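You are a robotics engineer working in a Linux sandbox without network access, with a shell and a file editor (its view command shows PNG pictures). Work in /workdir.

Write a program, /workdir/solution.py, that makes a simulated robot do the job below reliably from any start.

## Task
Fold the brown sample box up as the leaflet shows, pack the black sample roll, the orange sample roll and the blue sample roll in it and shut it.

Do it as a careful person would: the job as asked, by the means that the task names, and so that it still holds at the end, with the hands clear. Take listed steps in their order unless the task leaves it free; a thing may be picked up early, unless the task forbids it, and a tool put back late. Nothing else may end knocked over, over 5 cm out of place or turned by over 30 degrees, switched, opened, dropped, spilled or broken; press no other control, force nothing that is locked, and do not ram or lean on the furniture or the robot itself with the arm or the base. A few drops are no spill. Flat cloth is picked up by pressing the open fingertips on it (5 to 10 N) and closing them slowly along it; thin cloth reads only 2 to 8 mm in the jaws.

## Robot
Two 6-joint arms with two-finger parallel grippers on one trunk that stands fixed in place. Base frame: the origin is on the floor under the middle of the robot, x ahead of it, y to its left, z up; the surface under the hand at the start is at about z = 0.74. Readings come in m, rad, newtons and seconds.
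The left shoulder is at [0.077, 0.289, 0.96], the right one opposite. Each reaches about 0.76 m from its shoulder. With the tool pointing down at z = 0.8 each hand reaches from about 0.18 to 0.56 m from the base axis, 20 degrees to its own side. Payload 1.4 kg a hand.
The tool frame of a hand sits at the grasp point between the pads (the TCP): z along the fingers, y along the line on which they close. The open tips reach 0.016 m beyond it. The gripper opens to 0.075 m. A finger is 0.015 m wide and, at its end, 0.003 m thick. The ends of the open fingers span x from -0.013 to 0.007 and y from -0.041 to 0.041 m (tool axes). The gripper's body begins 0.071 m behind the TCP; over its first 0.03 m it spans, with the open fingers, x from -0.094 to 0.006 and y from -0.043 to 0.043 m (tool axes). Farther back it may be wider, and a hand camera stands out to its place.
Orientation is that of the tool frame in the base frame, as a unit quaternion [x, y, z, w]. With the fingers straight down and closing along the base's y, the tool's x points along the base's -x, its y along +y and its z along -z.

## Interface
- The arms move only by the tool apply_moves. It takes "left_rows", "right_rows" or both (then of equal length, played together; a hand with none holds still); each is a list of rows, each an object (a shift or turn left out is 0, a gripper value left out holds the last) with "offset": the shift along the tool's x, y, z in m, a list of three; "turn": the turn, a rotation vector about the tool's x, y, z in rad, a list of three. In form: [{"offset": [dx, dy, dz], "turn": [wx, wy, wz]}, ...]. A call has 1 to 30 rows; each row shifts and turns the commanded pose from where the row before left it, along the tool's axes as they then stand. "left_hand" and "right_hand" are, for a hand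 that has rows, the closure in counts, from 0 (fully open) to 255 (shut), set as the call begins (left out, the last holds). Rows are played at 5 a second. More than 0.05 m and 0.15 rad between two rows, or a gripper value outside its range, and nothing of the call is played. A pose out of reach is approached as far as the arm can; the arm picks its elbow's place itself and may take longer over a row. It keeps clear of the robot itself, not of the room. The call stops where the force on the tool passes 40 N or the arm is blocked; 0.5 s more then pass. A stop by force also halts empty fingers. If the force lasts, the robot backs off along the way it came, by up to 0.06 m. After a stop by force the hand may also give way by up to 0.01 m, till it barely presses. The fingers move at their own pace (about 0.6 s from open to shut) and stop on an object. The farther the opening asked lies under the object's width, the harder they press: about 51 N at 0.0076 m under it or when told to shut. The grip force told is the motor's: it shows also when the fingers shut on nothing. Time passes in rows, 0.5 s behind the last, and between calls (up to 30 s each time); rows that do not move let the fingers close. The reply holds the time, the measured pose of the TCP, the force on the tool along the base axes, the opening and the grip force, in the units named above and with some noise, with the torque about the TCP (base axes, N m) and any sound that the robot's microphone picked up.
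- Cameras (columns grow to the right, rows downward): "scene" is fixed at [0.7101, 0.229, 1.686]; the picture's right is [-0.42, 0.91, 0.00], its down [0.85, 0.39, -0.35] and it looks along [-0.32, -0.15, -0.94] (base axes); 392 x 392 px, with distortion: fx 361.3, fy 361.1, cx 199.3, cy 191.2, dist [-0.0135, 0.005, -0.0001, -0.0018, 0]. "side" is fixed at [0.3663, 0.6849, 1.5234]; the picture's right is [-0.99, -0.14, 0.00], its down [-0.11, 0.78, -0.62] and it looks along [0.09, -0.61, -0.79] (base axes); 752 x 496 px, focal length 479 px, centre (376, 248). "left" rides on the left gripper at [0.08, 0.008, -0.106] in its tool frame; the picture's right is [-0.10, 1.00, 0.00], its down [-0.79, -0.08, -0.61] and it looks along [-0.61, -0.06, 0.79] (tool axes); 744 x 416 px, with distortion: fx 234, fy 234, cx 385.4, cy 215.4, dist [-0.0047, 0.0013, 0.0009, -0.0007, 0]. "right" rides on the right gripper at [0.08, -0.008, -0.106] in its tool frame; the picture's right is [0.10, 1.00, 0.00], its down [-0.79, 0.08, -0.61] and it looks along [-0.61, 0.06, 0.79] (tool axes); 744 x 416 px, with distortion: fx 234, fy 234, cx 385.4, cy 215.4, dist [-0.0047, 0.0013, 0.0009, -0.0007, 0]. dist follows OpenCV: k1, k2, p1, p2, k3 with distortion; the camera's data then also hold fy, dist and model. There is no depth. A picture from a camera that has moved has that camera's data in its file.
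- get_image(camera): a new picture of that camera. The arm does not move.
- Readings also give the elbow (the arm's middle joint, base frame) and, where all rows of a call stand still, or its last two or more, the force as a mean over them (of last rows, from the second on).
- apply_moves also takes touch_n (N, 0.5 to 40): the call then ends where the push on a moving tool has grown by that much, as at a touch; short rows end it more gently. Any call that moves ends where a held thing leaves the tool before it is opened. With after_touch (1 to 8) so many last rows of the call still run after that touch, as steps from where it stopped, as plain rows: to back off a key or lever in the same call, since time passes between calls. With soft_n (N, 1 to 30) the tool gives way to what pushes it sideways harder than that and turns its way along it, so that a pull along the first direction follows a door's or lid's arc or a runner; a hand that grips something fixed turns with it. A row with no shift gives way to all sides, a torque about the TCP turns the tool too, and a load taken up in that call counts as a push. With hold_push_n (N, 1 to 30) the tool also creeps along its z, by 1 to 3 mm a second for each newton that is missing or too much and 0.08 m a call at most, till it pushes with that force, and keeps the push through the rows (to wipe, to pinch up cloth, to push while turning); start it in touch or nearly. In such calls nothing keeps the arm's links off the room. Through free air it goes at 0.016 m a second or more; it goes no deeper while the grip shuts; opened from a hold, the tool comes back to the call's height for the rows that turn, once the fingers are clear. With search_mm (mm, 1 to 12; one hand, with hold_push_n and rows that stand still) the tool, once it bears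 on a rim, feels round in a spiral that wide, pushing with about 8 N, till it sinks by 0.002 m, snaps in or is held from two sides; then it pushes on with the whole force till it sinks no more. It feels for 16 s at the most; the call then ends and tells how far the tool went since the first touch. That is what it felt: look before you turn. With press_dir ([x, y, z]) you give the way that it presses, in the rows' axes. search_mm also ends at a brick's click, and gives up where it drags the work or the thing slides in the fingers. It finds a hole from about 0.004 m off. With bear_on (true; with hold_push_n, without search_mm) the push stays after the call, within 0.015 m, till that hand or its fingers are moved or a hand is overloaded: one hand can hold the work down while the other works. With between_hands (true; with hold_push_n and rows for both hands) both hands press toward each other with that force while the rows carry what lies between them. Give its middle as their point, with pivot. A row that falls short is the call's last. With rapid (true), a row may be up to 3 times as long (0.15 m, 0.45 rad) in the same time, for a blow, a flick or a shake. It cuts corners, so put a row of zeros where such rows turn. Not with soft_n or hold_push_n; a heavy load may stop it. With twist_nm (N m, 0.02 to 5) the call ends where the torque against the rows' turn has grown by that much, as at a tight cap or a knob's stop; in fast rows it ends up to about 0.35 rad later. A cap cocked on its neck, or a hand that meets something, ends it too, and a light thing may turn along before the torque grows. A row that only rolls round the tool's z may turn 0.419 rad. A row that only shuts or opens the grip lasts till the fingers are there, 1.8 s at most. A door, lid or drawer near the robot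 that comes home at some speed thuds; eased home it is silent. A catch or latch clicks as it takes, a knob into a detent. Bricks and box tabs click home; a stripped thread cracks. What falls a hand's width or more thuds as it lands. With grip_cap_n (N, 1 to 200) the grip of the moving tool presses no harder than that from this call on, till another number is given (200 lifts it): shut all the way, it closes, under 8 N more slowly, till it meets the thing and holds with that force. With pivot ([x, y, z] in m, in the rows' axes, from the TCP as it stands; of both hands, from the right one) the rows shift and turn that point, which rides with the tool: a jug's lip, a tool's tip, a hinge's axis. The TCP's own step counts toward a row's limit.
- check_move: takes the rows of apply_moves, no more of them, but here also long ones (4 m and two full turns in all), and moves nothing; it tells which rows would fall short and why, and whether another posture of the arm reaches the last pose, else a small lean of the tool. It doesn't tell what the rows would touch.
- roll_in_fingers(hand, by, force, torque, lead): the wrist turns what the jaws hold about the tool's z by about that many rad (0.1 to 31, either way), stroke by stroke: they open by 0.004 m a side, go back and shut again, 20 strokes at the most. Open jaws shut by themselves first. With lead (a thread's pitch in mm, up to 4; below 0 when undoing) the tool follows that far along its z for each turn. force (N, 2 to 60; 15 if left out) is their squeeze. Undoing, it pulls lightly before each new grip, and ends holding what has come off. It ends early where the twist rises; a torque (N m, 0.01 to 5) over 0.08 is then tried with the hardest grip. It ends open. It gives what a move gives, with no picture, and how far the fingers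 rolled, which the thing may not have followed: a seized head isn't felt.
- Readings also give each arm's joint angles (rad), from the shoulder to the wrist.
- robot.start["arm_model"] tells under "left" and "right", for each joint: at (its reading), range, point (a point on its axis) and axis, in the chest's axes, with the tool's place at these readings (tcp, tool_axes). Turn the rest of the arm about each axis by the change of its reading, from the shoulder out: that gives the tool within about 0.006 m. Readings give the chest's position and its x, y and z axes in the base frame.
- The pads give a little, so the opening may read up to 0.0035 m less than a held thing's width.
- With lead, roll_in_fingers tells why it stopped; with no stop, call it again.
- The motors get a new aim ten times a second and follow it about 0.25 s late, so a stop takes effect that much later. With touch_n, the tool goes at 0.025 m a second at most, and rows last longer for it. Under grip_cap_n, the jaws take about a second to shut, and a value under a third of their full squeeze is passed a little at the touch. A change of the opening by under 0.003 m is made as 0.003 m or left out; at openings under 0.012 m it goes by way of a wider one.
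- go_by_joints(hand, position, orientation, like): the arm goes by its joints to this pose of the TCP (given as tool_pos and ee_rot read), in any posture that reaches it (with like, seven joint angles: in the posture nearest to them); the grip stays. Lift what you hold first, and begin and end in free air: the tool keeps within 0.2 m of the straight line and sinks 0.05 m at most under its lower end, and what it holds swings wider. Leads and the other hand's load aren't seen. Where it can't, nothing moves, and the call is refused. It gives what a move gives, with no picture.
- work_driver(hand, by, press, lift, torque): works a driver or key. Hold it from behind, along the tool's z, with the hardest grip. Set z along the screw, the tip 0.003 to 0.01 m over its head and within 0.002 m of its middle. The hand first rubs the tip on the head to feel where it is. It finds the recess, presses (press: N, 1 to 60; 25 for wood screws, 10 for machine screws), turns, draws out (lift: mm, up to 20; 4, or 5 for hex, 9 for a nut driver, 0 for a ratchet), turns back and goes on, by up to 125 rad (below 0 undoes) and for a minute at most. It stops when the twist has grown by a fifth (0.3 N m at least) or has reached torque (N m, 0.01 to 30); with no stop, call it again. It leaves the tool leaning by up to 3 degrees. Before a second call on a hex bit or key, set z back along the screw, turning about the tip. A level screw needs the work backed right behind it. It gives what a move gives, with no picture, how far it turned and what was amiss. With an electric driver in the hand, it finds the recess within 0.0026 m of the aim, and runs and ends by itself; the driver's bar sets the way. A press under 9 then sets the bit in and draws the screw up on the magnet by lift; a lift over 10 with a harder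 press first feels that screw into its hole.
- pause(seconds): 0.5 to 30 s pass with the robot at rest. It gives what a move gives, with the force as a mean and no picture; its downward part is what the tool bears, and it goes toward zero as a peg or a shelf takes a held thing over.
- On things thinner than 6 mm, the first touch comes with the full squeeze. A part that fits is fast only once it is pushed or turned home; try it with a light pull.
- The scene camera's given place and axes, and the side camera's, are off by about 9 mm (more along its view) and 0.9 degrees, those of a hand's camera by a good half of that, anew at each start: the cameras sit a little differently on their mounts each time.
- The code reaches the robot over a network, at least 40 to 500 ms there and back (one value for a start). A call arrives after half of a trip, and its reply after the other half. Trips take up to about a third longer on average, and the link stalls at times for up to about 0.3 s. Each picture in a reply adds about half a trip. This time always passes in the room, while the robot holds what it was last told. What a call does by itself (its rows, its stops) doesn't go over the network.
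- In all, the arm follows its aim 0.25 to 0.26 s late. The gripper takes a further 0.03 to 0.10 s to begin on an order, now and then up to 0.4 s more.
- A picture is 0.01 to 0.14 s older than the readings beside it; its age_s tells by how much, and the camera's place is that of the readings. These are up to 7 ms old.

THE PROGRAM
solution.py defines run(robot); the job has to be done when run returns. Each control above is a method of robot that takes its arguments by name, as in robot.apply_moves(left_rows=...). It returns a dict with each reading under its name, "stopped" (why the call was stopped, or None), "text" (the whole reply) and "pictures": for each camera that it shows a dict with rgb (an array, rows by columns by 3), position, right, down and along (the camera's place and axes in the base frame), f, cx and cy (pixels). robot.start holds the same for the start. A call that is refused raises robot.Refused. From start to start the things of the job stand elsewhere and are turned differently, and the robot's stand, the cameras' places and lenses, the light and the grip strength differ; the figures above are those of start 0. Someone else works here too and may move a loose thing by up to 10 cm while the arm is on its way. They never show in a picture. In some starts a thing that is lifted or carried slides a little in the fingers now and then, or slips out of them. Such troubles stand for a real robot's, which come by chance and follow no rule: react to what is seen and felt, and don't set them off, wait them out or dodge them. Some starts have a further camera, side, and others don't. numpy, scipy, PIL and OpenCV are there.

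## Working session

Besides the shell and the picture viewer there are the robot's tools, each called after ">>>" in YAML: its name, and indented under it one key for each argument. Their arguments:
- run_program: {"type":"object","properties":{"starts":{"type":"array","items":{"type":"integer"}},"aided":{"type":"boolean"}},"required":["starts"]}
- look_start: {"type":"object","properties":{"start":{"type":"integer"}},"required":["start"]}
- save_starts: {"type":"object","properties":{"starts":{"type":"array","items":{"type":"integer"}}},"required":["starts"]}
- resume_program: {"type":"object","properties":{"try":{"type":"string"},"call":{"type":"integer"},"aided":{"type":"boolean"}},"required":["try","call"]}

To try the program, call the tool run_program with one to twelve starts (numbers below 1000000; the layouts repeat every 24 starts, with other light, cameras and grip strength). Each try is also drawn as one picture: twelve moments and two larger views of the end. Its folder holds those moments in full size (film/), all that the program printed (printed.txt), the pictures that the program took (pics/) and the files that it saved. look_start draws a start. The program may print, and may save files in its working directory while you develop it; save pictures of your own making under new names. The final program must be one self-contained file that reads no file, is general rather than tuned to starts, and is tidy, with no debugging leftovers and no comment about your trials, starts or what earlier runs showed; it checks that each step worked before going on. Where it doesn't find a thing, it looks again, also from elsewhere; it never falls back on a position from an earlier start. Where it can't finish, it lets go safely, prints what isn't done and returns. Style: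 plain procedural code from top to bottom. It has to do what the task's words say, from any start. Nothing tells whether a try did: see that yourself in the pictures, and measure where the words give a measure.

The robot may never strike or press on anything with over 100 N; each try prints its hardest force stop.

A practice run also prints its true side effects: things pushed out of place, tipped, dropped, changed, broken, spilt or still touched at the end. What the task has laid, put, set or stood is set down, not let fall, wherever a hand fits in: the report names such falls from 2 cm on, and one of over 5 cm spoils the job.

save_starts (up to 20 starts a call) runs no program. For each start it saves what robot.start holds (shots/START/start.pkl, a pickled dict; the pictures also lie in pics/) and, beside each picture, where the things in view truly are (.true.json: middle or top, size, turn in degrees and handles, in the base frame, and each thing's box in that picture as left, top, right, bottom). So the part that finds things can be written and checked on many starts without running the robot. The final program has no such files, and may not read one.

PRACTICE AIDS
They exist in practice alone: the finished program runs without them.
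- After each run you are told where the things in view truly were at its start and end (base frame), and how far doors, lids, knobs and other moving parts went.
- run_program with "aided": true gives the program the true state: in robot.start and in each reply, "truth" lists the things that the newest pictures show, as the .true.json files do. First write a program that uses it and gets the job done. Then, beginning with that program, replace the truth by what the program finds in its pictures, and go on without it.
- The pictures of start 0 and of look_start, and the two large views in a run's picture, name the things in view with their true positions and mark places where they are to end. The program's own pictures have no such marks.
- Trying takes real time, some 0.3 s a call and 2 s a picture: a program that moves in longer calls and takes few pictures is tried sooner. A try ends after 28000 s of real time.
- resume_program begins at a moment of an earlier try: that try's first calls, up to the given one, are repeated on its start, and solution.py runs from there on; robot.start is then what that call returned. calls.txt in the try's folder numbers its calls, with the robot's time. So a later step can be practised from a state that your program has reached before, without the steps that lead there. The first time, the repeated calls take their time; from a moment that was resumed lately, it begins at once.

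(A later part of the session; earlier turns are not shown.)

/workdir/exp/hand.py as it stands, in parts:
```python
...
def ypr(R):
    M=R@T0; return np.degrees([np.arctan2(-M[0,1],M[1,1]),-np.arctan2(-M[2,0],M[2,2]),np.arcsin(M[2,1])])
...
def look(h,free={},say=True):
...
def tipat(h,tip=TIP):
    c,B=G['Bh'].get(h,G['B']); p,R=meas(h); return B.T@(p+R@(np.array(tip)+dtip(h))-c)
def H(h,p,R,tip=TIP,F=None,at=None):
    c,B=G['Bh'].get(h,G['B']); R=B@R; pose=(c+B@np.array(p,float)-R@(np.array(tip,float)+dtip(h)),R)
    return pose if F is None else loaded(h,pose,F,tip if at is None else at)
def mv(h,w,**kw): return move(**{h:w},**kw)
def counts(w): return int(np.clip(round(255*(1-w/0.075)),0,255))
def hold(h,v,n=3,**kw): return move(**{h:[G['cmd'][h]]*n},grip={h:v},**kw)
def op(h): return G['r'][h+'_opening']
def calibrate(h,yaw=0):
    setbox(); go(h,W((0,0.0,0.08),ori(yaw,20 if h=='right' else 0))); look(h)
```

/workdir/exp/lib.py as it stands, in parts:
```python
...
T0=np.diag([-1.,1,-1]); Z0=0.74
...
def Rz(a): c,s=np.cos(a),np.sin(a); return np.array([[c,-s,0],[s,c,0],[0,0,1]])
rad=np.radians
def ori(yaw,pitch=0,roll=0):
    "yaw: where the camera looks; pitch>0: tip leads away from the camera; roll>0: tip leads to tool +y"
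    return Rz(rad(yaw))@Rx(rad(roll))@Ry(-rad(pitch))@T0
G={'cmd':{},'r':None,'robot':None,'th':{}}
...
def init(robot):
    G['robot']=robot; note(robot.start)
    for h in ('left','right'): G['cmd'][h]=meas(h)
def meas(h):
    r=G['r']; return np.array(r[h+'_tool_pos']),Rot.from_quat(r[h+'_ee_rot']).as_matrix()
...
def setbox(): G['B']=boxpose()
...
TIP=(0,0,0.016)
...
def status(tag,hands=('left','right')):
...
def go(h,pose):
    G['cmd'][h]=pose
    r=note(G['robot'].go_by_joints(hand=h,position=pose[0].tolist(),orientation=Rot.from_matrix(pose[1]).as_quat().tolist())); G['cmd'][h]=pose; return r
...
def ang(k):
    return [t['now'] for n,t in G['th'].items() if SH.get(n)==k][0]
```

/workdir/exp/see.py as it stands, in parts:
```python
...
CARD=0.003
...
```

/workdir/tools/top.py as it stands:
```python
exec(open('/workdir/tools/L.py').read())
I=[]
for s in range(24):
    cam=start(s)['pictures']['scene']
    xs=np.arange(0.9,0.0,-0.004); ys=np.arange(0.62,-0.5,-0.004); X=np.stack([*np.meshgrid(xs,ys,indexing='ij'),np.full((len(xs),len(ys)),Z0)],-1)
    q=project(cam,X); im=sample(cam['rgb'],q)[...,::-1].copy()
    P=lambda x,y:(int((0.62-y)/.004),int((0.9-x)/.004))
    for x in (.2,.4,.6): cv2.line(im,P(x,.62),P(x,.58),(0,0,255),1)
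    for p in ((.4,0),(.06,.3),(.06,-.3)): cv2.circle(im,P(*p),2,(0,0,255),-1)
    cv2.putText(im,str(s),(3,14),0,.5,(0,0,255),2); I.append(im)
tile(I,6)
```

View /workdir/v/a.png

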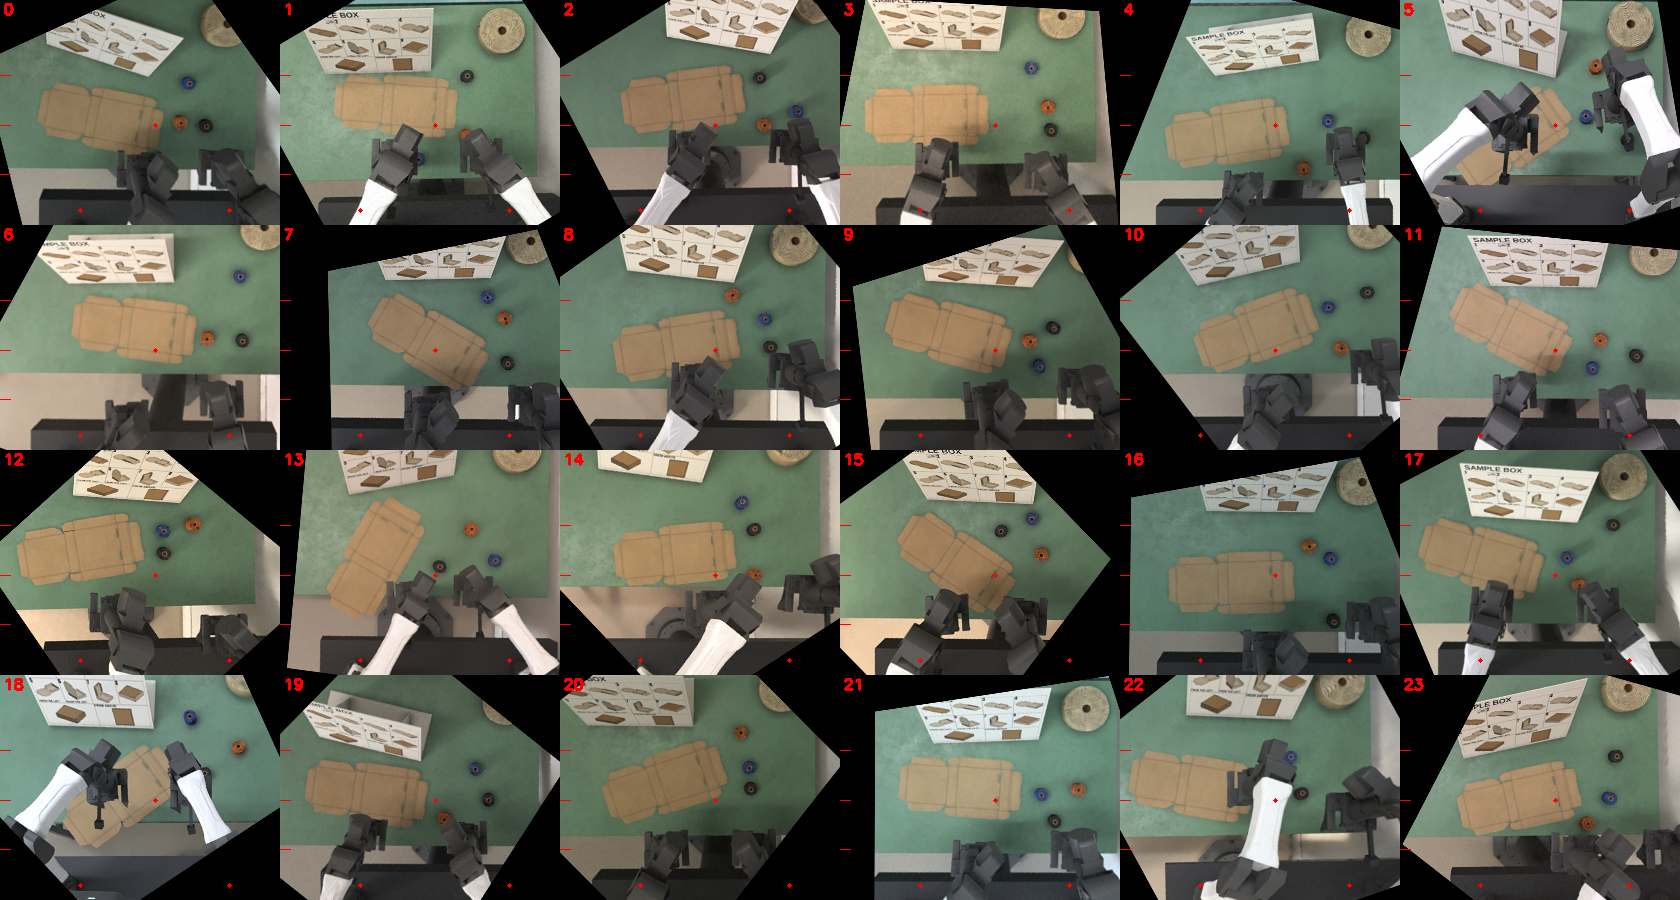

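```bash
cd /workdir
cat > exp/fold.py <<'E'

def E(phi): return np.array([np.cos(rad(phi)),np.sin(rad(phi)),0])
def fold(h,k,hinge,phi,s,a,L,th0,ths,P=22,cap=20,pitch=0,o=None,bite=.004,gap=.006,lam0=None,watch=(),top=.05):
    "anchor a inside the hinge; the pad takes the edge (radius L, now at th0) and leads it through ths"
    e=E(phi); A=np.array([*hinge,0])-a*e; Z=np.array([0,0,1.]); xc=.006 if pitch>0 else -.0045 if pitch<0 else .001
    O=lambda lam:ori(phi-90*s,pitch,s*lam)
    edge=lambda t:(a+L*np.cos(rad(t))+CARD/2*np.sin(rad(t)),L*np.sin(rad(t))-CARD/2*np.cos(rad(t))-CARD/2)
    x,z=edge(th0); w=min(x+gap,.075); lam=-np.degrees(CARD/w) if lam0 is None else lam0
    tip=lambda w:(xc,-s*w/2,.016)
    hold(h,counts(w),2,grip_cap_n=200)
    mv(h,H(h,A+Z*top,O(lam),tip(w))); look(h,say=False)
    mv(h,H(h,A+Z*.009,O(lam),tip(w)))
    mv(h,H(h,A,O(lam),tip(w),(0,0,-P)),step=.006)
    look(h,say=False); got=tipat(h,tip(op(h))); print(k,'anchor off',((got-A)*1000).round(1),'lean',ypr(G['Bh'][h][1].T@meas(h)[1]).round(1))
    a=(np.array([*hinge,0])-got)@e; A=got*[1,1,0]+Z*.002; x,z=edge(th0)
    o0=z*np.cos(rad(lam))-x*np.sin(rad(lam)); o=o0 if o is None else o; out=[]
    for i,t in enumerate([th0,*ths]):
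        x,z=edge(t); d=np.hypot(x,z); oi=o0+(o-o0)*min(1,i/4); w=np.sqrt(d*d-oi*oi); lam=np.degrees(np.arctan2(z,x)-np.arcsin(oi/d))
        r=mv(h,[H(h,A,O(lam),tip(w),(0,0,-P))]*(3 if i else 5),grip={h:counts(w-bite)},grip_cap_n=cap)
        print('  t%d lam%.0f w%.0f | %s w%.1f g%.0f'%(t,lam,w*1000,' '.join('%s%.0f'%(n,ang(n)) for n in (k,*watch)),op(h)*1000,r[h+'_grasp_force']),np.round(r[h+'_contact_force']),'%.0f'%(s*ypr(G['Bh'][h][1].T@meas(h)[1])[2]))
        if r['stopped']: break
    return A,O,tip,lam
def letgo(h,A,O,tip,lam,w,P=12):
    mv(h,[H(h,A,O(lam/2),tip((w+op(h))/2),(0,0,-P)),H(h,A,O(0),tip(w),(0,0,-P))],grip={h:counts(w)})
    p,R=meas(h); mv(h,[(p,R),(p+[0,0,.06],R)]); look(h,say=False); setbox(); status('rest',())
E
cat > mk <<'E'
#!/bin/sh
cat exp/lib.py exp/see.py exp/hand.py exp/fold.py exp/$1.py > solution.py; python -m py_compile solution.py
E
cat > exp/e4.py <<'E'
def run(robot):
    init(robot); setbox(); h='left'
    go('right',(np.array([0.3,-0.3,0.95]),T0)); calibrate(h,0)
    letgo(h,*fold(h,'RBE',(.097,.0832),90,1,.015,.0453,0,range(8,60,8),P=18,cap=11),.075)
    mv(h,H(h,(.09,.09,.07),ori(-90)))
    letgo(h,*fold(h,'RS',(.0815,.094),0,1,.02,.0365,0,range(6,50,6),P=22,cap=20,watch=['RBE']),.075)
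    letgo(h,*fold(h,'RS',(.0815,.0),0,1,.035,.0383,ang('RS'),range(30,161,10),P=24,cap=24,o=.012,lam0=0,watch=['RBE']),.075)
E
./mk e4
```

```text
(no output)
```

>>> run_program:
  starts: [16]
  aided: true

```text
start 16: the program crashed; ended at 18 s after 15 calls; force stops 0; side effects: sample box right side is still touched; picture: runs/032_start16/film.png
truly, at the start (base frame, m): brown sample box middle [0.401, 0.112, 0.741], turned 2.0 degrees; black sample roll middle [0.259, -0.205, 0.752], turned -180.0 degrees; brown sample box inside top [0.401, 0.114, 0.743], turned 2.0 degrees; orange sample roll middle [0.545, -0.114, 0.752], turned 149.0 degrees; blue sample roll middle [0.496, -0.197, 0.752], turned -14.0 degrees; brown sample box left side middle [0.301, 0.109, 0.741], turned to 0.0 degrees (shut 90.0, open 0.0); brown sample box left front ear middle [0.305, 0.003, 0.741], turned to 0.0 degrees (shut 90.0, open 0.0); brown sample box left back ear middle [0.298, 0.214, 0.741], turned to 0.0 degrees (shut 90.0, open 0.0); brown sample box front wall middle [0.405, 0.007, 0.741], turned to -0.0 degrees (shut 90.0, open 0.0); brown sample box inner wall middle [0.406, -0.038, 0.741], turned to 0.0 degrees (shut 90.0, open 0.0); brown sample box wall top middle [0.406, -0.016, 0.741], turned to 0.0 degrees (shut 90.0, open 0.0); brown sample box back wall middle [0.398, 0.218, 0.741], turned to -0.0 degrees (shut 90.0, open 0.0); brown sample box right side middle [0.502, 0.116, 0.741], turned to 0.0 degrees (shut 90.0, open 0.0); brown sample box right front ear middle [0.505, 0.009, 0.741], turned to 0.0 degrees (shut 90.0, open 0.0); brown sample box left lid wing middle [0.303, 0.318, 0.741], turned to 0.0 degrees (shut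 90.0, open 0.0); brown sample box right back ear middle [0.498, 0.221, 0.741], turned to 0.0 degrees (shut 90.0, open 0.0)
truly, at the end (base frame, m): brown sample box middle [0.401, 0.112, 0.742], turned 2.0 degrees; black sample roll middle [0.259, -0.205, 0.752], turned -180.0 degrees; brown sample box inside top [0.401, 0.114, 0.743], turned 2.0 degrees; orange sample roll middle [0.545, -0.114, 0.752], turned 149.0 degrees; blue sample roll middle [0.496, -0.197, 0.752], turned -14.0 degrees; brown sample box right back ear middle [0.498, 0.22, 0.743], turned to 5.1 degrees (shut 90.0, open 0.0); brown sample box right side middle [0.502, 0.115, 0.741], turned to -0.0 degrees (shut 90.0, open 0.0); brown sample box back wall middle [0.398, 0.218, 0.741], turned to 0.0 degrees (shut 90.0, open 0.0); brown sample box right lid wing middle [0.486, 0.323, 0.742], turned to 0.0 degrees (shut 90.0, open 0.0); brown sample box lid middle [0.395, 0.318, 0.742], turned to -0.0 degrees (shut 90.0, open 0.0); brown sample box right front ear middle [0.505, 0.008, 0.742], turned to 0.0 degrees (shut 90.0, open 0.0); brown sample box left back ear middle [0.298, 0.214, 0.742], turned to 0.0 degrees (shut 90.0, open 0.0); brown sample box left side middle [0.301, 0.109, 0.742], turned to -0.0 degrees (shut 90.0, open 0.0); brown sample box front wall middle [0.404, 0.006, 0.742], turned to 0.0 degrees (shut 90.0, open 0.0); brown sample box left lid wing middle [0.304, 0.318, 0.742], turned to -0.0 degrees (shut 90.0, open 0.0); brown sample box lid flap middle [0.392, 0.414, 0.742], turned to -0.0 degrees (shut 90.0, open 0.0)
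truly, parts that move: brown sample box left side turns from 90 (shut) to 0 (open) degrees: 0 at the start, 0 to 0 on the way, -0 at the end; brown sample box left front ear turns from 90 (shut) to 0 (open) degrees: 0 at the start, 0 to 0 on the way, 0 at the end; brown sample box left back ear turns from 90 (shut) to 0 (open) degrees: 0 at the start, 0 to 0 on the way, 0 at the end; brown sample box front wall turns from 90 (shut) to 0 (open) degrees: -0 at the start, -0 to -0 on the way, 0 at the end; brown sample box inner wall turns from 90 (shut) to 0 (open) degrees: 0 at the start, 0 to 0 on the way, 0 at the end; brown sample box wall top turns from 90 (shut) to 0 (open) degrees: 0 at the start, 0 to 0 on the way, 0 at the end; brown sample box back wall turns from 90 (shut) to 0 (open) degrees: -0 at the start, -0 to -0 on the way, 0 at the end; brown sample box right side turns from 90 (shut) to 0 (open) degrees: 0 at the start, -0.1 to 0 on the way, -0 at the end
tips left [-0.12   -2.0909 10.2625] 0.16132702388320078
   see l w75.1 [ -1.5 -29.4  73.9] [-0.  45.6 77.3] [-0.9 -2.1  2.5] 167 215 {}
RBE anchor off [-2.4 -1.2  3.5] lean [ 0.1  0.2 -2. ]
  t0 lam-3 w62 | RBE0 w61.2 g13 [-2. -1. 19.] -2
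  t8 lam3 w61 | RBE7 w61.2 g12 [-1.  1. 20.] 2
  t16 lam9 w61 | RBE15 w60.6 g8 [-2. -1. 18.] 8
  t24 lam15 w60 | RBE5 w55.7 g0 [-0.  0. 18.] 15
  t32 lam21 w59 | RBE5 w55.4 g0 [-2.  0. 18.] 21
  t40 lam27 w58 | RBE5 w55.4 g0 [-8.  3. 17.] 27
Traceback (most recent call last):
  File "solution.py", line 328, in run
    letgo(h,*fold(h,'RBE',(.097,.0832),90,1,.015,.0453,0,range(8,60,8),P=18,cap=11),.075)
             ~~~~^^^^^^^^^^^^^^^^^^^^^^^^^^^^^^^^^^^^^^^^^^^^^^^^^^^^^^^^^^^^^^^^^^
  File "solution.py", line 318, in fold
    r=mv(h,[H(h,A,O(lam),tip(w),(0,0,-P))]*(3 if i else 5),grip={h:counts(w-bite)},grip_cap_n=cap)
  File "solution.py", line 294, in mv
    def mv(h,w,**kw): return move(**{h:w},**kw)
                             ~~~~^^^^^^^^^^^^^^
  File "solution.py", line 65, in move
    if mg<0.02 or rc<0.002: raise RuntimeError(f'{h} limit {q.round(2)} {mg:.2f} {rc:.3f}')
                            ^^^^^^^^^^^^^^^^^^^^^^^^^^^^^^^^^^^^^^^^^^^^^^^^^^^^^^^^^^^^^^^
RuntimeError: left limit [0.38 1.65 0.   0.24 1.47 1.99 0.55] 0.06 -0.005
```

```bash
cd /workdir; sed -n '/^def run/,$p' runs/028_start16/solution.py; cat runs/028_start16/printed.txt | cut -c1-220 | head -50; sed -n '/^def run/,$p' runs/024_start16/solution.py;  cat runs/024_start16/printed.txt | cut -c1-220 | head -40
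```

```text
def run(robot):
    init(robot); setbox(); h='left'; r0,P,S=2,18,10
    go('right',(np.array([0.3,-0.3,0.95]),T0)); calibrate(h)
    w=0.075; tip=(0,w/2,0.016); R=ori(0,0,r0); u=-0.097
    mv(h,H(h,(u,-0.066,0.03),R,tip)); look(h)
    mv(h,H(h,(u,-0.066,0.008),R,tip))
    mv(h,H(h,(u,-0.066,0.001),R,tip,(0,0,-P),(0,0.01,0.016)),step=0.005); look(h)
    hold(h,255,5,grip_cap_n=S); look(h); p0=tipat(h,(0,op(h)/2,0.016)); p0[2]=0.003
    for A in (10,20,30,38,45):
        mv(h,H(h,p0,ori(0,0,r0-A),(0,op(h)/2,0.016),(0,0,-P)),ang=0.1); print('a%d w%.1f'%(A,op(h)*1000),ang('LFE'))
    hold(h,0,2); print('open',ang('LFE'))
    mv(h,H(h,p0+[0,0,0.03],ori(0,0,0),tip))
    for T,wait in ((90,0),(90,0),(90,20),(105,0),(120,0),(135,0),(150,0)):
        setbox(); t0=ang('LFE')
        mv(h,H(h,(u,-0.075,0.06),ori(0,0,0),tip)); look(h,say=False); mv(h,H(h,(u,-0.075,0.01),ori(0,0,0),tip))
        mv(h,H(h,(u,-0.075,0.001),ori(0,0,0),tip,(0,0,-14)),step=0.005)
        hold(h,255,5,grip_cap_n=12)
        if op(h)>0.01: mv(h,H(h,(u,-0.078,0.001),ori(0,0,-25),(0,op(h)/2,0.016),(0,0,-14))); hold(h,255,5,grip_cap_n=20)
        w=op(h); setbox(); look(h,say=False)
        def P_(th,d): return H(h,(u,-0.0832-d*np.cos(rad(th)),0.0015+d*np.sin(rad(th))),ori(0,0,90-th))
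        a=ang('LFE'); mv(h,[P_(t,0.006) for t in np.linspace(a,T,6)[1:]]); t1=ang('LFE')
        if wait: pause(wait)
        hold(h,counts(0.014),3); mv(h,P_(T,0.08)); t2=ang('LFE'); hold(h,0,1); pause(5)
        print('w',w,'from',t0,'to',t1,'back to',t2,ang('LFE'),'box',G['th']['']['centre'],G['th']['']['tilt'])
    pause(30); print(ang('LFE'))
tips left [-0.1189 -2.0935 10.2583] 0.1560240051382538
   see l w75.1 [ -3.  -29.4  74. ] [-1.5 45.6 77.4] [-0.9 -2.   2.6] 172 220 {}
   see l w75.1 [ -91.7 -138.8   29.7] [-91.7 -63.8  33.1] [0.1 1.  2.6] 114 129 {}
   see l w74.8 [ -95.2 -140.8   -0.3] [-94.7 -66.1   2.7] [-0.2  0.3  2.3] 102 107 {}
   see l w61.5 [ -96.3 -132.2    1.6] [-95.7 -70.8   4. ] [-0.4 -0.2  2.2] 96 101 {}
a10 w60.9 11.9
a20 w55.7 23.9
a30 w45.5 32.5
a38 w45.5 41.5
a45 w45.2 49.5
open 20.4
w 0.0418 from 20.4 to 64.0 back to 34.1 34.1 box [0.393, 0.152, 0.742] 0
w 0.0029 from 34.1 to 88.8 back to 46.6 46.6 box [0.385, 0.159, 0.742] 0
w 0.0026 from 46.6 to 89.1 back to 50.7 50.7 box [0.377, 0.165, 0.742] 0
w 0.0026 from 50.7 to 101.1 back to 54.3 54.3 box [0.368, 0.176, 0.742] 0
   | left hand out of reach, approached as far as the arm can: row 4 (row 4: the arm would meet the robot's body; short by 0.004 m and 0.0 rad)
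w 0.0026 from 54.3 to 107.5 back to 58.4 58.3 box [0.357, 0.193, 0.742] 0
   | left hand out of reach, approached as far as the arm can: row 7 (row 7: the arm would meet the robot's body; short by 0.003 m and 0.087 rad)
w 0.0026 from 58.3 to 105.4 back to 59.2 59.2 box [0.345, 0.183, 0.742] 0
   | left hand out of reach, approached as far as the arm can: row 5 (row 5: the arm would meet the robot's body; short by 0.005 m and 0.0 rad)
   | left hand out of reach, approached as far as the arm can: row 12 (row 12: the arm would meet the robot's body; short by 0.003 m and 0.105 rad)
w 0.0026 from 59.2 to 116.1 back to 62.2 62.2 box [0.336, 0.184, 0.742] 0
62.2
def run(robot):
    init(robot); setbox(); h='left'; r0,P,S=2,20,12
    go('right',(np.array([0.3,-0.3,0.95]),T0)); calibrate(h)
    w=0.075; tip=(0,w/2,0.016); R=ori(0,0,r0); u=-0.097
    mv(h,H(h,(u,-0.066,0.03),R,tip)); look(h)
    mv(h,H(h,(u,-0.066,0.008),R,tip))
    mv(h,H(h,(u,-0.066,0.003),R,tip,(0,0,-P),(0,0.02,0.016)),step=0.005); look(h)
    for k,A in enumerate((10,18,25,32,40,48,55)):
        hold(h,255,5,grip_cap_n=S); w=op(h); print('sq',w)
        tip=(0,w/2,0.016)
        if k==0: look(h); p0=tipat(h,tip); p0[2]=0.003
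        mv(h,H(h,p0,ori(0,0,r0-A),tip,(0,0,-P)),ang=0.1); w=op(h); print('a%d w%.1f'%(A,w*1000),ang('LFE'),ang('LS'))
        if w<0.025: break
        hold(h,0,2); print('open',ang('LFE')); pause(2); print(ang('LFE'))
        mv(h,H(h,p0,ori(0,0,r0),(0,0.0375,0.016),(0,0,-P),(0,0.02,0.016))); print('back',ang('LFE'))
    look(h)
tips left [ 2.2053 -3.8492  5.5975] 0.23700644330170917
   see l w75.1 [ -3.7 -31.3  78.6] [-2.2 43.7 81.9] [-1.1 -2.2  2.5] 166 216 {}
   see l w75.1 [ -92.1 -142.1   32.9] [-91.7 -67.1  36.1] [-0.2  1.2  2.3] 117 129 {}
   see l w74.5 [ -93.9 -140.5    4.7] [-93.3 -66.1   7.2] [-0.5 -0.2  1.9] 101 105 {}
sq 0.0667
   see l w66.7 [ -93.7 -133.7    3.8] [-93.1 -67.1   6.4] [-0.5 -0.   2.2] 98 102 {}
a10 w63.5 12.1 -0.0
open 0.0
0.0
back 0.0
sq 0.0612
a18 w36.5 0.5 0.0
open 0.5
0.5
back 0.5
sq 0.0609
a25 w58.3 35.0 0.0
open 13.0
13.0
back 13.0
sq 0.0592
a32 w51.9 56.6 0.0
open 24.8
24.8
back 24.8
sq 0.0041
a40 w3.2 127.3 2.2
   see l w3.2 [-91.7 -83.7   8.9] [-91.8 -81.3   6.8] [  2.4  -2.7 -41.9] 49 57 {}
```

```bash
cd /workdir; for r in 019 020 021 025; do echo "== $r"; sed -n '/^def run/,$p' runs/${r}_start16/solution.py | cut -c1-200; grep -v "see l" runs/${r}_start16/printed.txt | cut -c1-150 | head -32; done
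```

```text
== 019
def run(robot):
    init(robot); setbox(); h='left'
    for r0 in (-2,-5,1):
        setbox()
        grip(h,17,grip_cap_n=200)
        w=0.070; tip=(0,-w/2,0.016); R=ori(-90,0,r0)
        go(h,W((0.062,0,0.05),R,tip)); pic(h)
        move(left=W((0.062,0,0.010),R,tip)); status('over',[h])
        move(left=loaded(h,W((0.062,0,0.008),R,tip),(0,0,-15),(0,-0.015,0.016)),step=0.005); status('press',[h]); pic(h)
        r=move(left=[G['cmd'][h]]*8,grip={h:255},grip_cap_n=8); w=r['left_opening']; status('sq%.1f'%(w*1000),[h]); pic(h)
        tip=(0,-w/2,0.016); p0=tipnow(h,tip); p0[2]=0.008
        for a in (4,8,12,16,22,30,40,50):
            tip=(0,-w/2,0.016)
            r=move(left=loaded(h,W(p0,ori(-90,0,r0+a),tip),(0,0,-15),tip),ang=0.05); w=r['left_opening']; status('a%d w%.1f'%(a,w*1000),[h])
            if a in (8,30,50): pic(h)
            if w<0.02: break
        p,R=meas(h); move(left=(p+[0,0,0.01],R),grip={h:0}); move(left=(p+[0,0,0.06],R)); status('up',[]); pic(h)
        if ang('RS')>10: break
over       t4 L[98,0,12] e[1,0,3] F[-6,2,1]  box[0,0,1],2,0
press      t6 L[96,0,0] e[13,0,42] F[-4,2,12]  box[0,0,1],2,0
sq39.7     t14 L[101,-1,-1] e[18,-1,41] F[-1,1,14]  box[4,0,1],2,0
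a4 w39.7   t15 L[100,-2,1] e[19,-3,41] F[4,-2,13] RS3 box[4,0,1],2,0
a8 w39.7   t16 L[100,-2,2] e[25,-5,42] F[4,-2,13] RS7 box[4,0,1],2,0
a12 w21.5  t18 L[93,-1,3] e[25,-6,42] F[1,-2,11]  box[5,0,2],2,0
a16 w0.0   t19 L[85,0,2] e[34,-9,44] F[-1,1,11]  box[8,0,1],3,0
up         t21  box[-8,3,2],0,0
over       t25 L[98,0,10] e[1,0,3] F[-4,1,1]  box[0,0,2],0,0
press      t27 L[98,-2,1] e[11,0,44] F[-4,0,14]  box[0,0,2],0,0
sq26.4     t35 L[107,-3,-1] e[19,-1,42] F[2,-1,12]  box[3,0,1],0,0
a4 w26.4   t36 L[106,-5,0] e[17,-2,42] F[5,-2,13]  box[3,0,2],0,0
a8 w17.4   t37 L[105,-3,1] e[23,-2,42] F[5,-3,12]  box[3,0,1],1,0
up         t39  box[-4,1,2],0,0
over       t43 L[98,0,15] e[1,0,5] F[-5,3,2]  box[0,0,2],0,0
press      t46 L[93,-1,-1] e[16,-2,37] F[2,0,13]  box[0,0,1],0,0
sq54.8     t53 L[91,0,-1] e[14,-1,37] F[2,-1,14]  box[2,-1,1],0,0
a4 w54.8   t54 L[91,-2,3] e[20,-3,37] F[5,-2,12] RS7 box[2,-1,1],0,0
a8 w41.2   t56 L[86,0,4] e[22,-4,37] F[-3,1,13]  box[3,-1,1],0,0
a12 w4.1   t58 L[73,0,2] e[24,-7,36] F[-4,1,14]  box[7,-1,1],1,0
up         t60  box[-4,1,2],-1,0
== 020
def run(robot):
    init(robot); setbox(); h='left'
    for r0,P,S in ((-1,26,12),(-1,26,17),(-1,30,22)):
        setbox()
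        grip(h,0,grip_cap_n=200)
        w=0.075; tip=(0,-w/2,0.016); R=ori(-90,0,r0)
        go(h,W((0.052,0,0.05),R,tip)); pic(h)
        move(left=W((0.052,0,0.010),R,tip)); status('over',[h])
        move(left=loaded(h,W((0.052,0,0.004),R,tip),(0,0,-P),(0,-0.02,0.016)),step=0.005); status('press',[h])
        r=move(left=[G['cmd'][h]]*5,grip={h:255},grip_cap_n=S); w=r['left_opening']; status('sq%.1f %.0f'%(w*1000,r['left_grasp_force']),[h]); pic(h)
        tip=(0,-w/2,0.016); p0=tipnow(h,tip); p0[2]=0.004
        for a in (4,8,12,16,22,30,40,50):
            tip=(0,-w/2,0.016)
            r=move(left=loaded(h,W(p0,ori(-90,0,r0+a),tip),(0,0,-P),tip),ang=0.05); w=r['left_opening']; status('a%d w%.1f'%(a,w*1000),[h])
            if a in (16,30,50): pic(h)
            if w<0.03: break
        p,R=meas(h); move(left=(p+[0,0,0.01],R),grip={h:0}); move(left=(p+[0,0,0.06],R)); status('up',[]); pic(h)
        if ang('RS')>10: break
over       t4 L[90,-1,12] e[0,-1,2] F[-1,-1,0]  box[0,0,1],2,0
press      t8 L[88,-2,-3] e[23,-3,75] F[-8,3,23]  box[0,0,1],2,0
sq58.6 9   t14 L[92,-2,-4] e[27,-3,74] F[0,-1,23]  box[5,0,1],2,0
a4 w58.6   t16 L[91,-3,-2] e[29,-5,73] F[3,-1,24] RS4 box[5,0,1],2,0
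a8 w58.3   t16 L[88,-3,-1] e[37,-8,73] F[3,-2,24] RS9 box[5,0,1],2,0
a12 w50.8  t17 L[87,-4,2] e[46,-13,75] F[-1,1,25]  box[5,0,1],2,0
a16 w37.7  t18 L[79,-3,1] e[54,-17,77] F[1,-2,27]  box[5,0,1],2,0
a22 w17.1  t19 L[68,-1,-4] e[65,-22,78] F[-3,0,29]  box[7,0,1],2,0
up         t22  box[-4,2,2],1,0
over       t25 L[92,-1,12] e[2,-1,2] F[-5,2,1]  box[0,0,2],1,0
press      t30 L[88,-3,-3] e[24,-3,74] F[-8,3,24]  box[0,0,2],1,0
sq58.3 15  t36 L[93,-3,-4] e[28,-3,73] F[2,-1,24]  box[6,0,1],2,0
a4 w58.3   t38 L[92,-4,-3] e[29,-3,71] F[4,-2,23] RS4 box[6,0,1],2,0
a8 w58.0   t38 L[90,-5,-1] e[38,-8,72] F[3,-1,25] RS10 box[6,0,1],2,0
a12 w45.8  t40 L[84,-4,0] e[43,-11,73] F[2,-2,25]  box[6,0,1],2,0
a16 w29.6  t41 L[76,-4,0] e[54,-16,76] F[1,-2,28]  box[7,0,1],2,0
up         t43  box[3,1,2],1,0
over       t47 L[92,-3,12] e[2,-3,3] F[4,0,0]  box[0,0,2],1,0
press      t52 L[88,-3,-4] e[27,-4,86] F[-8,1,27]  box[0,0,2],1,0
sq53.4 18  t58 L[95,-3,-5] e[34,-3,85] F[-1,0,28]  box[6,0,1],2,0
a4 w53.4   t60 L[94,-4,-4] e[36,-4,85] F[0,-1,29] RS3 box[6,0,1],2,0
a8 w53.1   t61 L[91,-5,-3] e[46,-9,86] F[1,0,29] RS9 box[6,0,1],2,0
a12 w52.8  t62 L[91,-5,-1] e[58,-13,88] F[1,0,29] RS14 box[6,0,1],2,0
a16 w32.8  t64 L[80,-2,-4] e[59,-15,87] F[1,-3,30]  box[6,0,1],2,0
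STOPPED stopped in row 2 (left hand): the arm was blocked (hand on something outsid
a22 w0.0   t66 L[73,1,5] e[0,0,0] F[-4,2,11]  box[8,0,1],2,0 STOP stopped in row 2 (left hand): the arm was blocked (hand on something outside); the c
up         t68  box[-5,1,2],0,0
== 021
def run(robot):
    init(robot); setbox(); h='left'; r0,P,S=-1,26,20
    grip(h,0,grip_cap_n=200)
    w=0.075; tip=(0,-w/2,0.016); R=ori(-90,0,r0)
    go(h,W((0.052,0,0.05),R,tip)); pic(h)
    move(left=W((0.052,0,0.010),R,tip)); status('over',[h])
    move(left=loaded(h,W((0.052,0,0.004),R,tip),(0,0,-P),(0,-0.02,0.016)),step=0.005); status('press',[h])
    for k,A in enumerate((6,10,14,18,24,32,40,50)):
        r=move(left=[G['cmd'][h]]*5,grip={h:255},grip_cap_n=S); w=r['left_opening']; status('sq%.1f %.0f'%(w*1000,r['left_grasp_force']),[h])
        tip=(0,-w/2,0.016)
        if k==0: p0=tipnow(h,tip); p0[2]=0.004
        r=move(left=loaded(h,W(p0,ori(-90,0,r0+A),tip),(0,0,-P),tip),ang=0.14); w=r['left_opening']; print('a%d w%.1f'%(A,w*1000),ang('RS'),r['left_moment'])
        if k==0:
            for j in range(3): pause(2); print(ang('RS'))
        if w<0.035: break
        r=move(left=[G['cmd'][h]]*2,grip={h:int(255*(1-(w+0.008)/0.075))}); print('open',r['left_opening'],ang('RS'),r['left_moment']); pause(2); print(ang('RS'))
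        move(left=loaded(h,W(p0,ori(-90,0,r0),tip),(0,0,-P),(0,-0.02,0.016)),ang=0.14); print('back',ang('RS'))
        pic(h)
over       t4 L[90,-1,12] e[0,-1,2] F[-1,-1,0]  box[0,0,1],2,0
press      t8 L[88,-2,-3] e[23,-3,75] F[-8,3,23]  box[0,0,1],2,0
sq55.1 16  t14 L[93,-2,-3] e[28,-3,75] F[1,0,22]  box[5,0,1],2,0
a6 w54.8 6.3 [-0.03, 0.87, 0.1]
6.3
6.3
6.3
open 0.0626 0.5 [-0.04, 0.88, 0.04]
0.5
back 0.5
sq52.8 16  t35 L[97,-2,-4] e[29,-1,76] F[-2,1,23]  box[7,0,1],2,0
a10 w52.2 13.6 [-0.02, 0.86, 0.06]
open 0.0597 0.1 [0.01, 0.81, 0.03]
0.1
back 0.1
sq52.5 16  t48 L[97,-3,-4] e[30,-2,75] F[0,0,23]  box[8,0,1],2,0
a14 w32.8 0.0 [0.04, 0.43, -0.01]
== 025
def run(robot):
    init(robot); setbox(); h='left'
    go('right',(np.array([0.3,-0.3,0.95]),T0)); calibrate(h,-90)
    for P,S,u0 in ((26,10,0.052),(28,22,0.052),(28,22,0.072)):
        setbox(); w=0.127-u0; hold(h,counts(w),2,grip_cap_n=200); tip=(0,-w/2,0.016); r0=-3; R=ori(-90,0,r0)
        mv(h,H(h,(u0,0,0.03),R,tip)); look(h,say=False)
        mv(h,H(h,(u0,0,0.008),R,tip))
        mv(h,H(h,(u0,0,-0.002),R,tip,(0,0,-P),(0,-0.01,0.016)),step=0.005); look(h)
        hold(h,255,5,grip_cap_n=S); w0=w=op(h); look(h)
        tip=(0,-w/2,0.016); p0=tipat(h,tip); p0[2]=0.003; Bh=G['Bh'][h]
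        for A in np.arange(2,24,1.5):
            G['Bh'][h]=Bh
            r=mv(h,H(h,p0,ori(-90,0,r0+A),tip,(0,0,-P))); w=op(h)
            f=look(h,say=False); o,Rw=frames(truthA())['RS']
            print('A%.1f w%.1f g%.1f RS%.1f'%(A,w*1000,r['left_grasp_force'],ang('RS')),'roll %.1f'%ypr(f['box'][1].T@meas(h)[1])[2],'inner',(tipat(h,(0,-w/2,.016))*1000).round(1)[::2],'outer in wall'
            if w<w0-0.005: break
        p,R=meas(h); mv(h,(p+[0,0,0.04],R)); hold(h,0,2); print(ang('RS'))
tips left [-0.0851 -2.1002 10.3613] 0.12832323087725456
A2.0 w60.9 g6.9 RS1.0 roll -1.9 inner [59.2  3.3] outer in wall [120.1   0.7] F [ -4.   3. -26.]
A3.5 w60.6 g6.6 RS2.9 roll -0.8 inner [58.9  2.9] outer in wall [119.5   0.1] F [ -1.   1. -26.]
A5.0 w60.6 g6.4 RS5.4 roll 0.9 inner [58.7  3.5] outer in wall [119.4   0.9] F [ -1.   1. -27.]
A6.5 w60.3 g12.5 RS7.8 roll 2.5 inner [58.2  3.5] outer in wall [118.7   1.1] F [  7.  -3. -27.]
A8.0 w60.3 g11.9 RS9.6 roll 3.8 inner [59.   3.9] outer in wall [119.7   1.5] F [  4.  -3. -28.]
A9.5 w48.7 g0.0 RS0.0 roll 4.6 inner [59.1  3.9] outer in wall [107.7   7.8] F [  2.  -1. -28.]
0.0
A2.0 w51.9 g17.9 RS0.4 roll -2.8 inner [67.8  2.9] outer in wall [119.6   0.1] F [-12.   6. -29.]
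A3.5 w51.9 g17.5 RS2.5 roll -1.3 inner [67.9  3.1] outer in wall [119.8   0.3] F [ -1.   0. -29.]
A5.0 w51.9 g17.4 RS4.9 roll 0.4 inner [67.3  3.4] outer in wall [119.2   0.6] F [  2.  -1. -29.]
A6.5 w51.6 g17.7 RS6.9 roll 2.0 inner [67.6  3.8] outer in wall [119.4   1. ] F [  6.  -4. -30.]
A8.0 w51.6 g17.7 RS8.7 roll 3.3 inner [68.1  3.5] outer in wall [119.9   0.6] F [ -6.   3. -30.]
A9.5 w51.3 g16.9 RS10.7 roll 4.8 inner [67.9  3.7] outer in wall [119.6   0.9] F [ -3.   2. -30.]
A11.0 w51.3 g17.6 RS12.4 roll 6.4 inner [67.9  4. ] outer in wall [119.8   1.5] F [ -3.   1. -31.]
A12.5 w51.0 g18.2 RS13.9 roll 7.8 inner [67.8  4.5] outer in wall [119.6   2.3] F [ -6.   3. -30.]
A14.0 w34.8 g0.0 RS0.0 roll 8.9 inner [68.8  4.8] outer in wall [103.2  10.2] F [ -0.   1. -31.]
0.0
A2.0 w40.3 g18.0 RS0.8 roll -3.0 inner [79.5  2.9] outer in wall [119.7   0.2] F [-10.   5. -28.]
A3.5 w40.3 g17.5 RS2.6 roll -1.3 inner [79.3  2.8] outer in wall [119.5   0.2] F [ 11.  -6. -29.]
A5.0 w40.3 g18.3 RS4.3 roll 0.1 inner [79.5  3.2] outer in wall [119.8   0.4] F [  8.  -5. -29.]
A6.5 w40.0 g18.3 RS6.0 roll 1.8 inner [79.5  3.1] outer in wall [119.5   0.4] F [ 12.  -7. -30.]
A8.0 w40.0 g17.8 RS7.3 roll 2.9 inner [79.4  3.2] outer in wall [119.5   0.4] F [  1.  -1. -30.]
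A9.5 w40.0 g18.2 RS8.9 roll 4.5 inner [79.9  3.3] outer in wall [120.1   0.4] F [  3.  -2. -30.]
A11.0 w39.7 g17.8 RS10.4 roll 6.0 inner [80.6  3.9] outer in wall [120.6   1. ] F [  1.  -1. -31.]
A12.5 w39.7 g18.4 RS11.9 roll 7.5 inner [79.3  3.7] outer in wall [119.4   1. ] F [  2.  -1. -31.]
A14.0 w39.7 g17.4 RS13.1 roll 9.0 inner [79.9  4. ] outer in wall [120.1   1.4] F [ -1.  -0. -31.]
A15.5 w39.4 g18.1 RS14.8 roll 10.6 inner [79.6  4.2] outer in wall [119.6   1.7] F [  1.  -0. -32.]
STOPPED stopped in row 1 (left hand): the arm was blocked (hand on something outsid
A17.0 w33.3 g0.1 RS0.9 roll 12.2 inner [83.9  4.7] outer in wall [116.6  11.2] F [0. 0. 0.]
0.9
```

```bash
cd /workdir; cat > exp/fold.py <<'E'

def E(phi): return np.array([np.cos(rad(phi)),np.sin(rad(phi)),0])
Z=np.array([0,0,1.])
def angs(names): return ' '.join('%s%.0f'%(n,ang(n)) for n in names)
def leave(h,up=.06,**kw):
    p,R=meas(h); mv(h,[(p,R),(p+Z*up,R)],**kw); look(h,say=False); setbox()
def drag(h,x,y,yaw,turn=-90,at=(0,0),pitch=0):
    for k in range(3):
        setbox(); c,B=G['B']; a=G['th']['']['yaw']
        if np.hypot(c[0]-x,c[1]-y)<.012 and abs(a-yaw)<3: break
        hold(h,0,1); R=ori(turn,pitch); mv(h,H(h,(*at,.05),R)); look(h,say=False); mv(h,H(h,(*at,.012),R)); mv(h,H(h,(*at,0),R,F=(0,0,-14)),step=.01)
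        c1,B1=G['Bh'][h]; path=[]
        for t in np.linspace(0,1,6)[1:]:
            G['Bh'][h]=(c1+t*(np.array([x,y,Z0])-c),Rz(rad(yaw-a)*t)@B1); d=B.T@(np.array([x,y,Z0])-c); d=4*d/np.linalg.norm(d)
            path.append(H(h,(*at,0),R,F=d+(0,0,-14),at=TIP))
        mv(h,path,step=.015,ang=.07); leave(h,.05); status('dragged',())
def seat(h,hinge,phi,s,a,w,P,lam,pitch=0,top=.05,both=True):
    e=E(phi); A=np.array([*hinge,0])-a*e; xc=.006 if pitch>0 else -.0045 if pitch<0 else .001
    O=lambda lam:ori(phi-90*s,pitch,s*lam); tip=lambda w:(xc,-s*w/2,.016)
    hold(h,counts(w),2,grip_cap_n=200)
    mv(h,H(h,A+Z*top,O(lam),tip(w))); look(h,say=False)
    mv(h,H(h,A+Z*.011,O(lam),tip(w))); look(h,say=False)
    mv(h,H(h,A+Z*.002,O(lam),tip(w),(0,0,-P),(xc,-s*.008,.016) if both else None),step=.006)
    return A,O,tip
def lift(h,names,hinge,phi,s,a,L,lams,P=18,cap=10,pitch=0,gap=.007):
    w=min(a+L+gap,.075); lam=-np.degrees(CARD/w)
    A,O,tip=seat(h,hinge,phi,s,a,w,P,lam,pitch)
    hold(h,255,5,grip_cap_n=cap); look(h,say=False); w=op(h); A=tipat(h,tip(w)); print(names[0],'lift w%.1f'%(w*1000),(A*1000).round(1),(tipat(h,tip(-w))*1000).round(1),end=' '); A[2]=.003
    for lam in lams:
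        r=mv(h,H(h,A,O(lam),tip(op(h)),(0,0,-P)),ang=.1); print('| %d w%.0f'%(lam,op(h)*1000),angs(names),end=' ')
        if op(h)<.012 or r['stopped']: break
    hold(h,counts(op(h)+.02),2,grip_cap_n=200); mv(h,H(h,A,O(0),tip(op(h)),(0,0,-8)),grip={h:0}); leave(h); print('rest',angs(names))
def bend(h,names,hinge,phi,s,a,L,ths,P=24,cap=24,r=.028,pitch=0,bite=.004):
    t=rad(ang(names[0])); w=min(a+L*np.cos(t)+.008,.075)
    A,O,tip=seat(h,hinge,phi,s,a,w,P,2,pitch,.06,False); look(h,say=False); A=tipat(h,tip(w)); a=(np.array([*hinge,0])-A)@E(phi); A[2]=.003; print(names[0],'bend a%.1f'%(a*1000))
    x,z=a+L*np.cos(t)+.0015*np.sin(t),L*np.sin(t)-.003; o0=z
    for i,th in enumerate([np.degrees(t),*ths]):
        t=rad(th); x,z=a+L*np.cos(t)+.0015*np.sin(t),L*np.sin(t)-.0015*np.cos(t)-.0015; d=np.hypot(x,z); o=max(o0-.003*i,min(o0,.012)); w=np.sqrt(d*d-o*o); lam=np.degrees(np.arctan2(z,x)-np.arcsin(o/d))
        if th>90+lam: x,z=a+r*np.cos(t)+.0015*np.sin(t),r*np.sin(t)-.0015*np.cos(t)-.0015; w=np.hypot(x,z); lam=np.degrees(np.arctan2(z,x))
        q=mv(h,[H(h,A,O(lam),tip(w),(0,0,-P))]*2,grip={h:counts(w-bite)},grip_cap_n=cap)
        print('  t%d lam%.0f w%.0f | %s w%.1f g%.0f'%(th,lam,w*1000,angs(names),op(h)*1000,q[h+'_grasp_force']),np.round(q[h+'_contact_force']),(tipat(h,tip(op(h)))*1000).round(),G['th']['']['centre'],G['th']['']['tilt'])
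        if q['stopped']: break
    mv(h,H(h,A,O(lam),tip(.04),(0,0,-12)),grip={h:counts(.04)},grip_cap_n=200); mv(h,H(h,A,O(5),tip(.075),(0,0,-12)),grip={h:0}); leave(h,.07); print('rest',angs(names))
E
cat > exp/e4.py <<'E'
def run(robot):
    init(robot); setbox(); h='left'
    go('right',(np.array([0.3,-0.3,0.95]),T0)); calibrate(h,-90); drag(h,.36,.12,0)
    mv(h,H(h,(.09,.09,.07),ori(0)))
    for k in range(3):
        lift(h,['RBE'],(.097,.0832),90,1,.015,.0453,[8,18,28,36])
        if ang('RBE')>14: break
    mv(h,H(h,(.09,.09,.07),ori(-90)))
    lift(h,['RS','RBE'],(.0815,.092),0,1,.02,.0383,[5,10,15,20,25,30],P=22,cap=18)
    bend(h,['RS','RBE'],(.0815,.0),0,1,.030,.0383,range(30,101,10))
    bend(h,['RS','RBE'],(.0815,.0),0,1,.044,.0383,range(70,161,10))
E
./mk e4
```

```text
(no output)
```

>>> run_program:
  starts: [16]
  aided: true

```text
start 16: the program crashed; ended at 110 s after 84 calls; force stops 0; side effects: sample box right back ear is still touched; sample box back is still touched; picture: runs/033_start16/film.png
truly, at the start (base frame, m): brown sample box middle [0.401, 0.112, 0.741], turned 2.0 degrees; black sample roll middle [0.259, -0.205, 0.752], turned -180.0 degrees; brown sample box inside top [0.401, 0.114, 0.743], turned 2.0 degrees; orange sample roll middle [0.545, -0.114, 0.752], turned 149.0 degrees; blue sample roll middle [0.496, -0.197, 0.752], turned -14.0 degrees; brown sample box left side middle [0.301, 0.109, 0.741], turned to 0.0 degrees (shut 90.0, open 0.0); brown sample box left front ear middle [0.305, 0.003, 0.741], turned to 0.0 degrees (shut 90.0, open 0.0); brown sample box left back ear middle [0.298, 0.214, 0.741], turned to 0.0 degrees (shut 90.0, open 0.0); brown sample box front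 wall middle [0.405, 0.007, 0.741], turned to -0.0 degrees (shut 90.0, open 0.0); brown sample box inner wall middle [0.406, -0.038, 0.741], turned to 0.0 degrees (shut 90.0, open 0.0); brown sample box wall top middle [0.406, -0.016, 0.741], turned to 0.0 degrees (shut 90.0, open 0.0); brown sample box back wall middle [0.398, 0.218, 0.741], turned to -0.0 degrees (shut 90.0, open 0.0); brown sample box right side middle [0.502, 0.116, 0.741], turned to 0.0 degrees (shut 90.0, open 0.0); brown sample box right front ear middle [0.505, 0.009, 0.741], turned to 0.0 degrees (shut 90.0, open 0.0); brown sample box left lid wing middle [0.303, 0.318, 0.741], turned to 0.0 degrees (shut 90.0, open 0.0); brown sample box right back ear middle [0.498, 0.221, 0.741], turned to 0.0 degrees (shut 90.0, open 0.0)
truly, at the end (base frame, m): brown sample box middle [0.295, -0.078, 0.764], turned -1.0 degrees; black sample roll middle [0.247, -0.272, 0.752], turned -169.0 degrees; brown sample box inside top [0.295, -0.076, 0.766], turned -1.0 degrees; orange sample roll middle [0.545, -0.114, 0.752], turned 149.0 degrees; blue sample roll middle [0.496, -0.197, 0.752], turned -14.0 degrees; brown sample box right back ear middle [0.397, 0.021, 0.789], turned to 21.4 degrees (shut 90.0, open 0.0); brown sample box right side middle [0.396, -0.081, 0.768], turned to 4.3 degrees (shut 90.0, open 0.0); brown sample box right lid wing middle [0.391, 0.127, 0.789], turned to 0.0 degrees (shut 90.0, open 0.0); brown sample box back wall middle [0.298, 0.027, 0.778], turned to -1.9 degrees (shut 90.0, open 0.0); brown sample box lid middle [0.3, 0.127, 0.787], turned to -0.6 degrees (shut 90.0, open 0.0); brown sample box right front ear middle [0.393, -0.186, 0.753], turned to 0.0 degrees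 (shut 90.0, open 0.0); brown sample box inner wall middle [0.292, -0.227, 0.745], turned to 0.1 degrees (shut 90.0, open 0.0); brown sample box left back ear middle [0.197, 0.029, 0.777], turned to 0.3 degrees (shut 90.0, open 0.0); brown sample box wall top middle [0.292, -0.205, 0.748], turned to 0.1 degrees (shut 90.0, open 0.0); brown sample box front wall middle [0.293, -0.183, 0.751], turned to 0.3 degrees (shut 90.0, open 0.0); brown sample box left side middle [0.194, -0.075, 0.763], turned to 0.1 degrees (shut 90.0, open 0.0)
truly, parts that move: brown sample box left side turns from 90 (shut) to 0 (open) degrees: 0 at the start, 0 to 0.1 on the way, 0.1 at the end; brown sample box left front ear turns from 90 (shut) to 0 (open) degrees: 0 at the start, 0 to 0 on the way, 0 at the end; brown sample box left back ear turns from 90 (shut) to 0 (open) degrees: 0 at the start, 0 to 0.3 on the way, 0.3 at the end; brown sample box front wall turns from 90 (shut) to 0 (open) degrees: -0 at the start, -0 to 0.3 on the way, 0.3 at the end; brown sample box inner wall turns from 90 (shut) to 0 (open) degrees: 0 at the start, 0 to 0.1 on the way, 0.1 at the end; brown sample box wall top turns from 90 (shut) to 0 (open) degrees: 0 at the start, 0 to 0.1 on the way, 0.1 at the end; brown sample box back wall turns from 90 (shut) to 0 (open) degrees: -0 at the start, -2.4 to -0 on the way, -1.9 at the end; brown sample box right side turns from 90 (shut) to 0 (open) degrees: 0 at the start, -0.2 to 23.7 on the way, 4.3 at the end
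tips left [-0.0969 -2.0908 10.3721] 0.15069801327477486
   see l w75.1 [-33.7   7.8  84.5] [41.3  6.1 83.1] [-91.1  -2.2  -0.9] 105 114 {}
dragged    t11  box[0,0,2],0,0
dragged    t20  box[0,0,2],0,0
dragged    t29  box[0,0,2],0,0
RBE lift w59.2 [95.5 68.5  2.9] [ 95.5 127.6   0.6] | 8 w59 RBE14 | 18 w44 RBE24 | 28 w40 RBE34 | 36 w40 RBE42 rest RBE12
RBE lift w50.5 [93.2 76.   3.5] [ 93.3 126.4   1.3] | 8 w45 RBE25 | 18 w42 RBE36 | 28 w42 RBE47 | 36 w40 RBE55 rest RBE21
RS lift w48.1 [69.6 91.2 -0.1] [117.6  91.5  -3.2] | 5 w47 RS11 RBE20 | 10 w47 RS18 RBE21 | 15 w42 RS18 RBE31 | 20 w36 RS20 RBE33 | 25 w32 RS18 RBE33 | 30 w32 RS24 RBE33 rest RS4 RBE21
Traceback (most recent call last):
  File "solution.py", line 352, in run
    bend(h,['RS','RBE'],(.0815,.0),0,1,.030,.0383,range(30,101,10))
    ~~~~^^^^^^^^^^^^^^^^^^^^^^^^^^^^^^^^^^^^^^^^^^^^^^^^^^^^^^^^^^^
  File "solution.py", line 334, in bend
    A,O,tip=seat(h,hinge,phi,s,a,w,P,2,pitch,.06,False); look(h,say=False); A=tipat(h,tip(w)); a=(np.array([*hinge,0])-A)@E(phi); A[2]=.003; print(names[0],'bend a%.1f'%(a*1000))
            ~~~~^^^^^^^^^^^^^^^^^^^^^^^^^^^^^^^^^^^^^^^
  File "solution.py", line 322, in seat
    mv(h,H(h,A+Z*.002,O(lam),tip(w),(0,0,-P),(xc,-s*.008,.016) if both else None),step=.006)
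    ~~^^^^^^^^^^^^^^^^^^^^^^^^^^^^^^^^^^^^^^^^^^^^^^^^^^^^^^^^^^^^^^^^^^^^^^^^^^^^^^^^^^^^^^
  File "solution.py", line 294, in mv
    def mv(h,w,**kw): return move(**{h:w},**kw)
                             ~~~~^^^^^^^^^^^^^^
  File "solution.py", line 65, in move
    if mg<0.02 or rc<0.002: raise RuntimeError(f'{h} limit {q.round(2)} {mg:.2f} {rc:.3f}')
                            ^^^^^^^^^^^^^^^^^^^^^^^^^^^^^^^^^^^^^^^^^^^^^^^^^^^^^^^^^^^^^^^
RuntimeError: left limit [ 0.99  1.6   0.    0.24  1.35  1.66 -0.57] 0.18 -0.019
```

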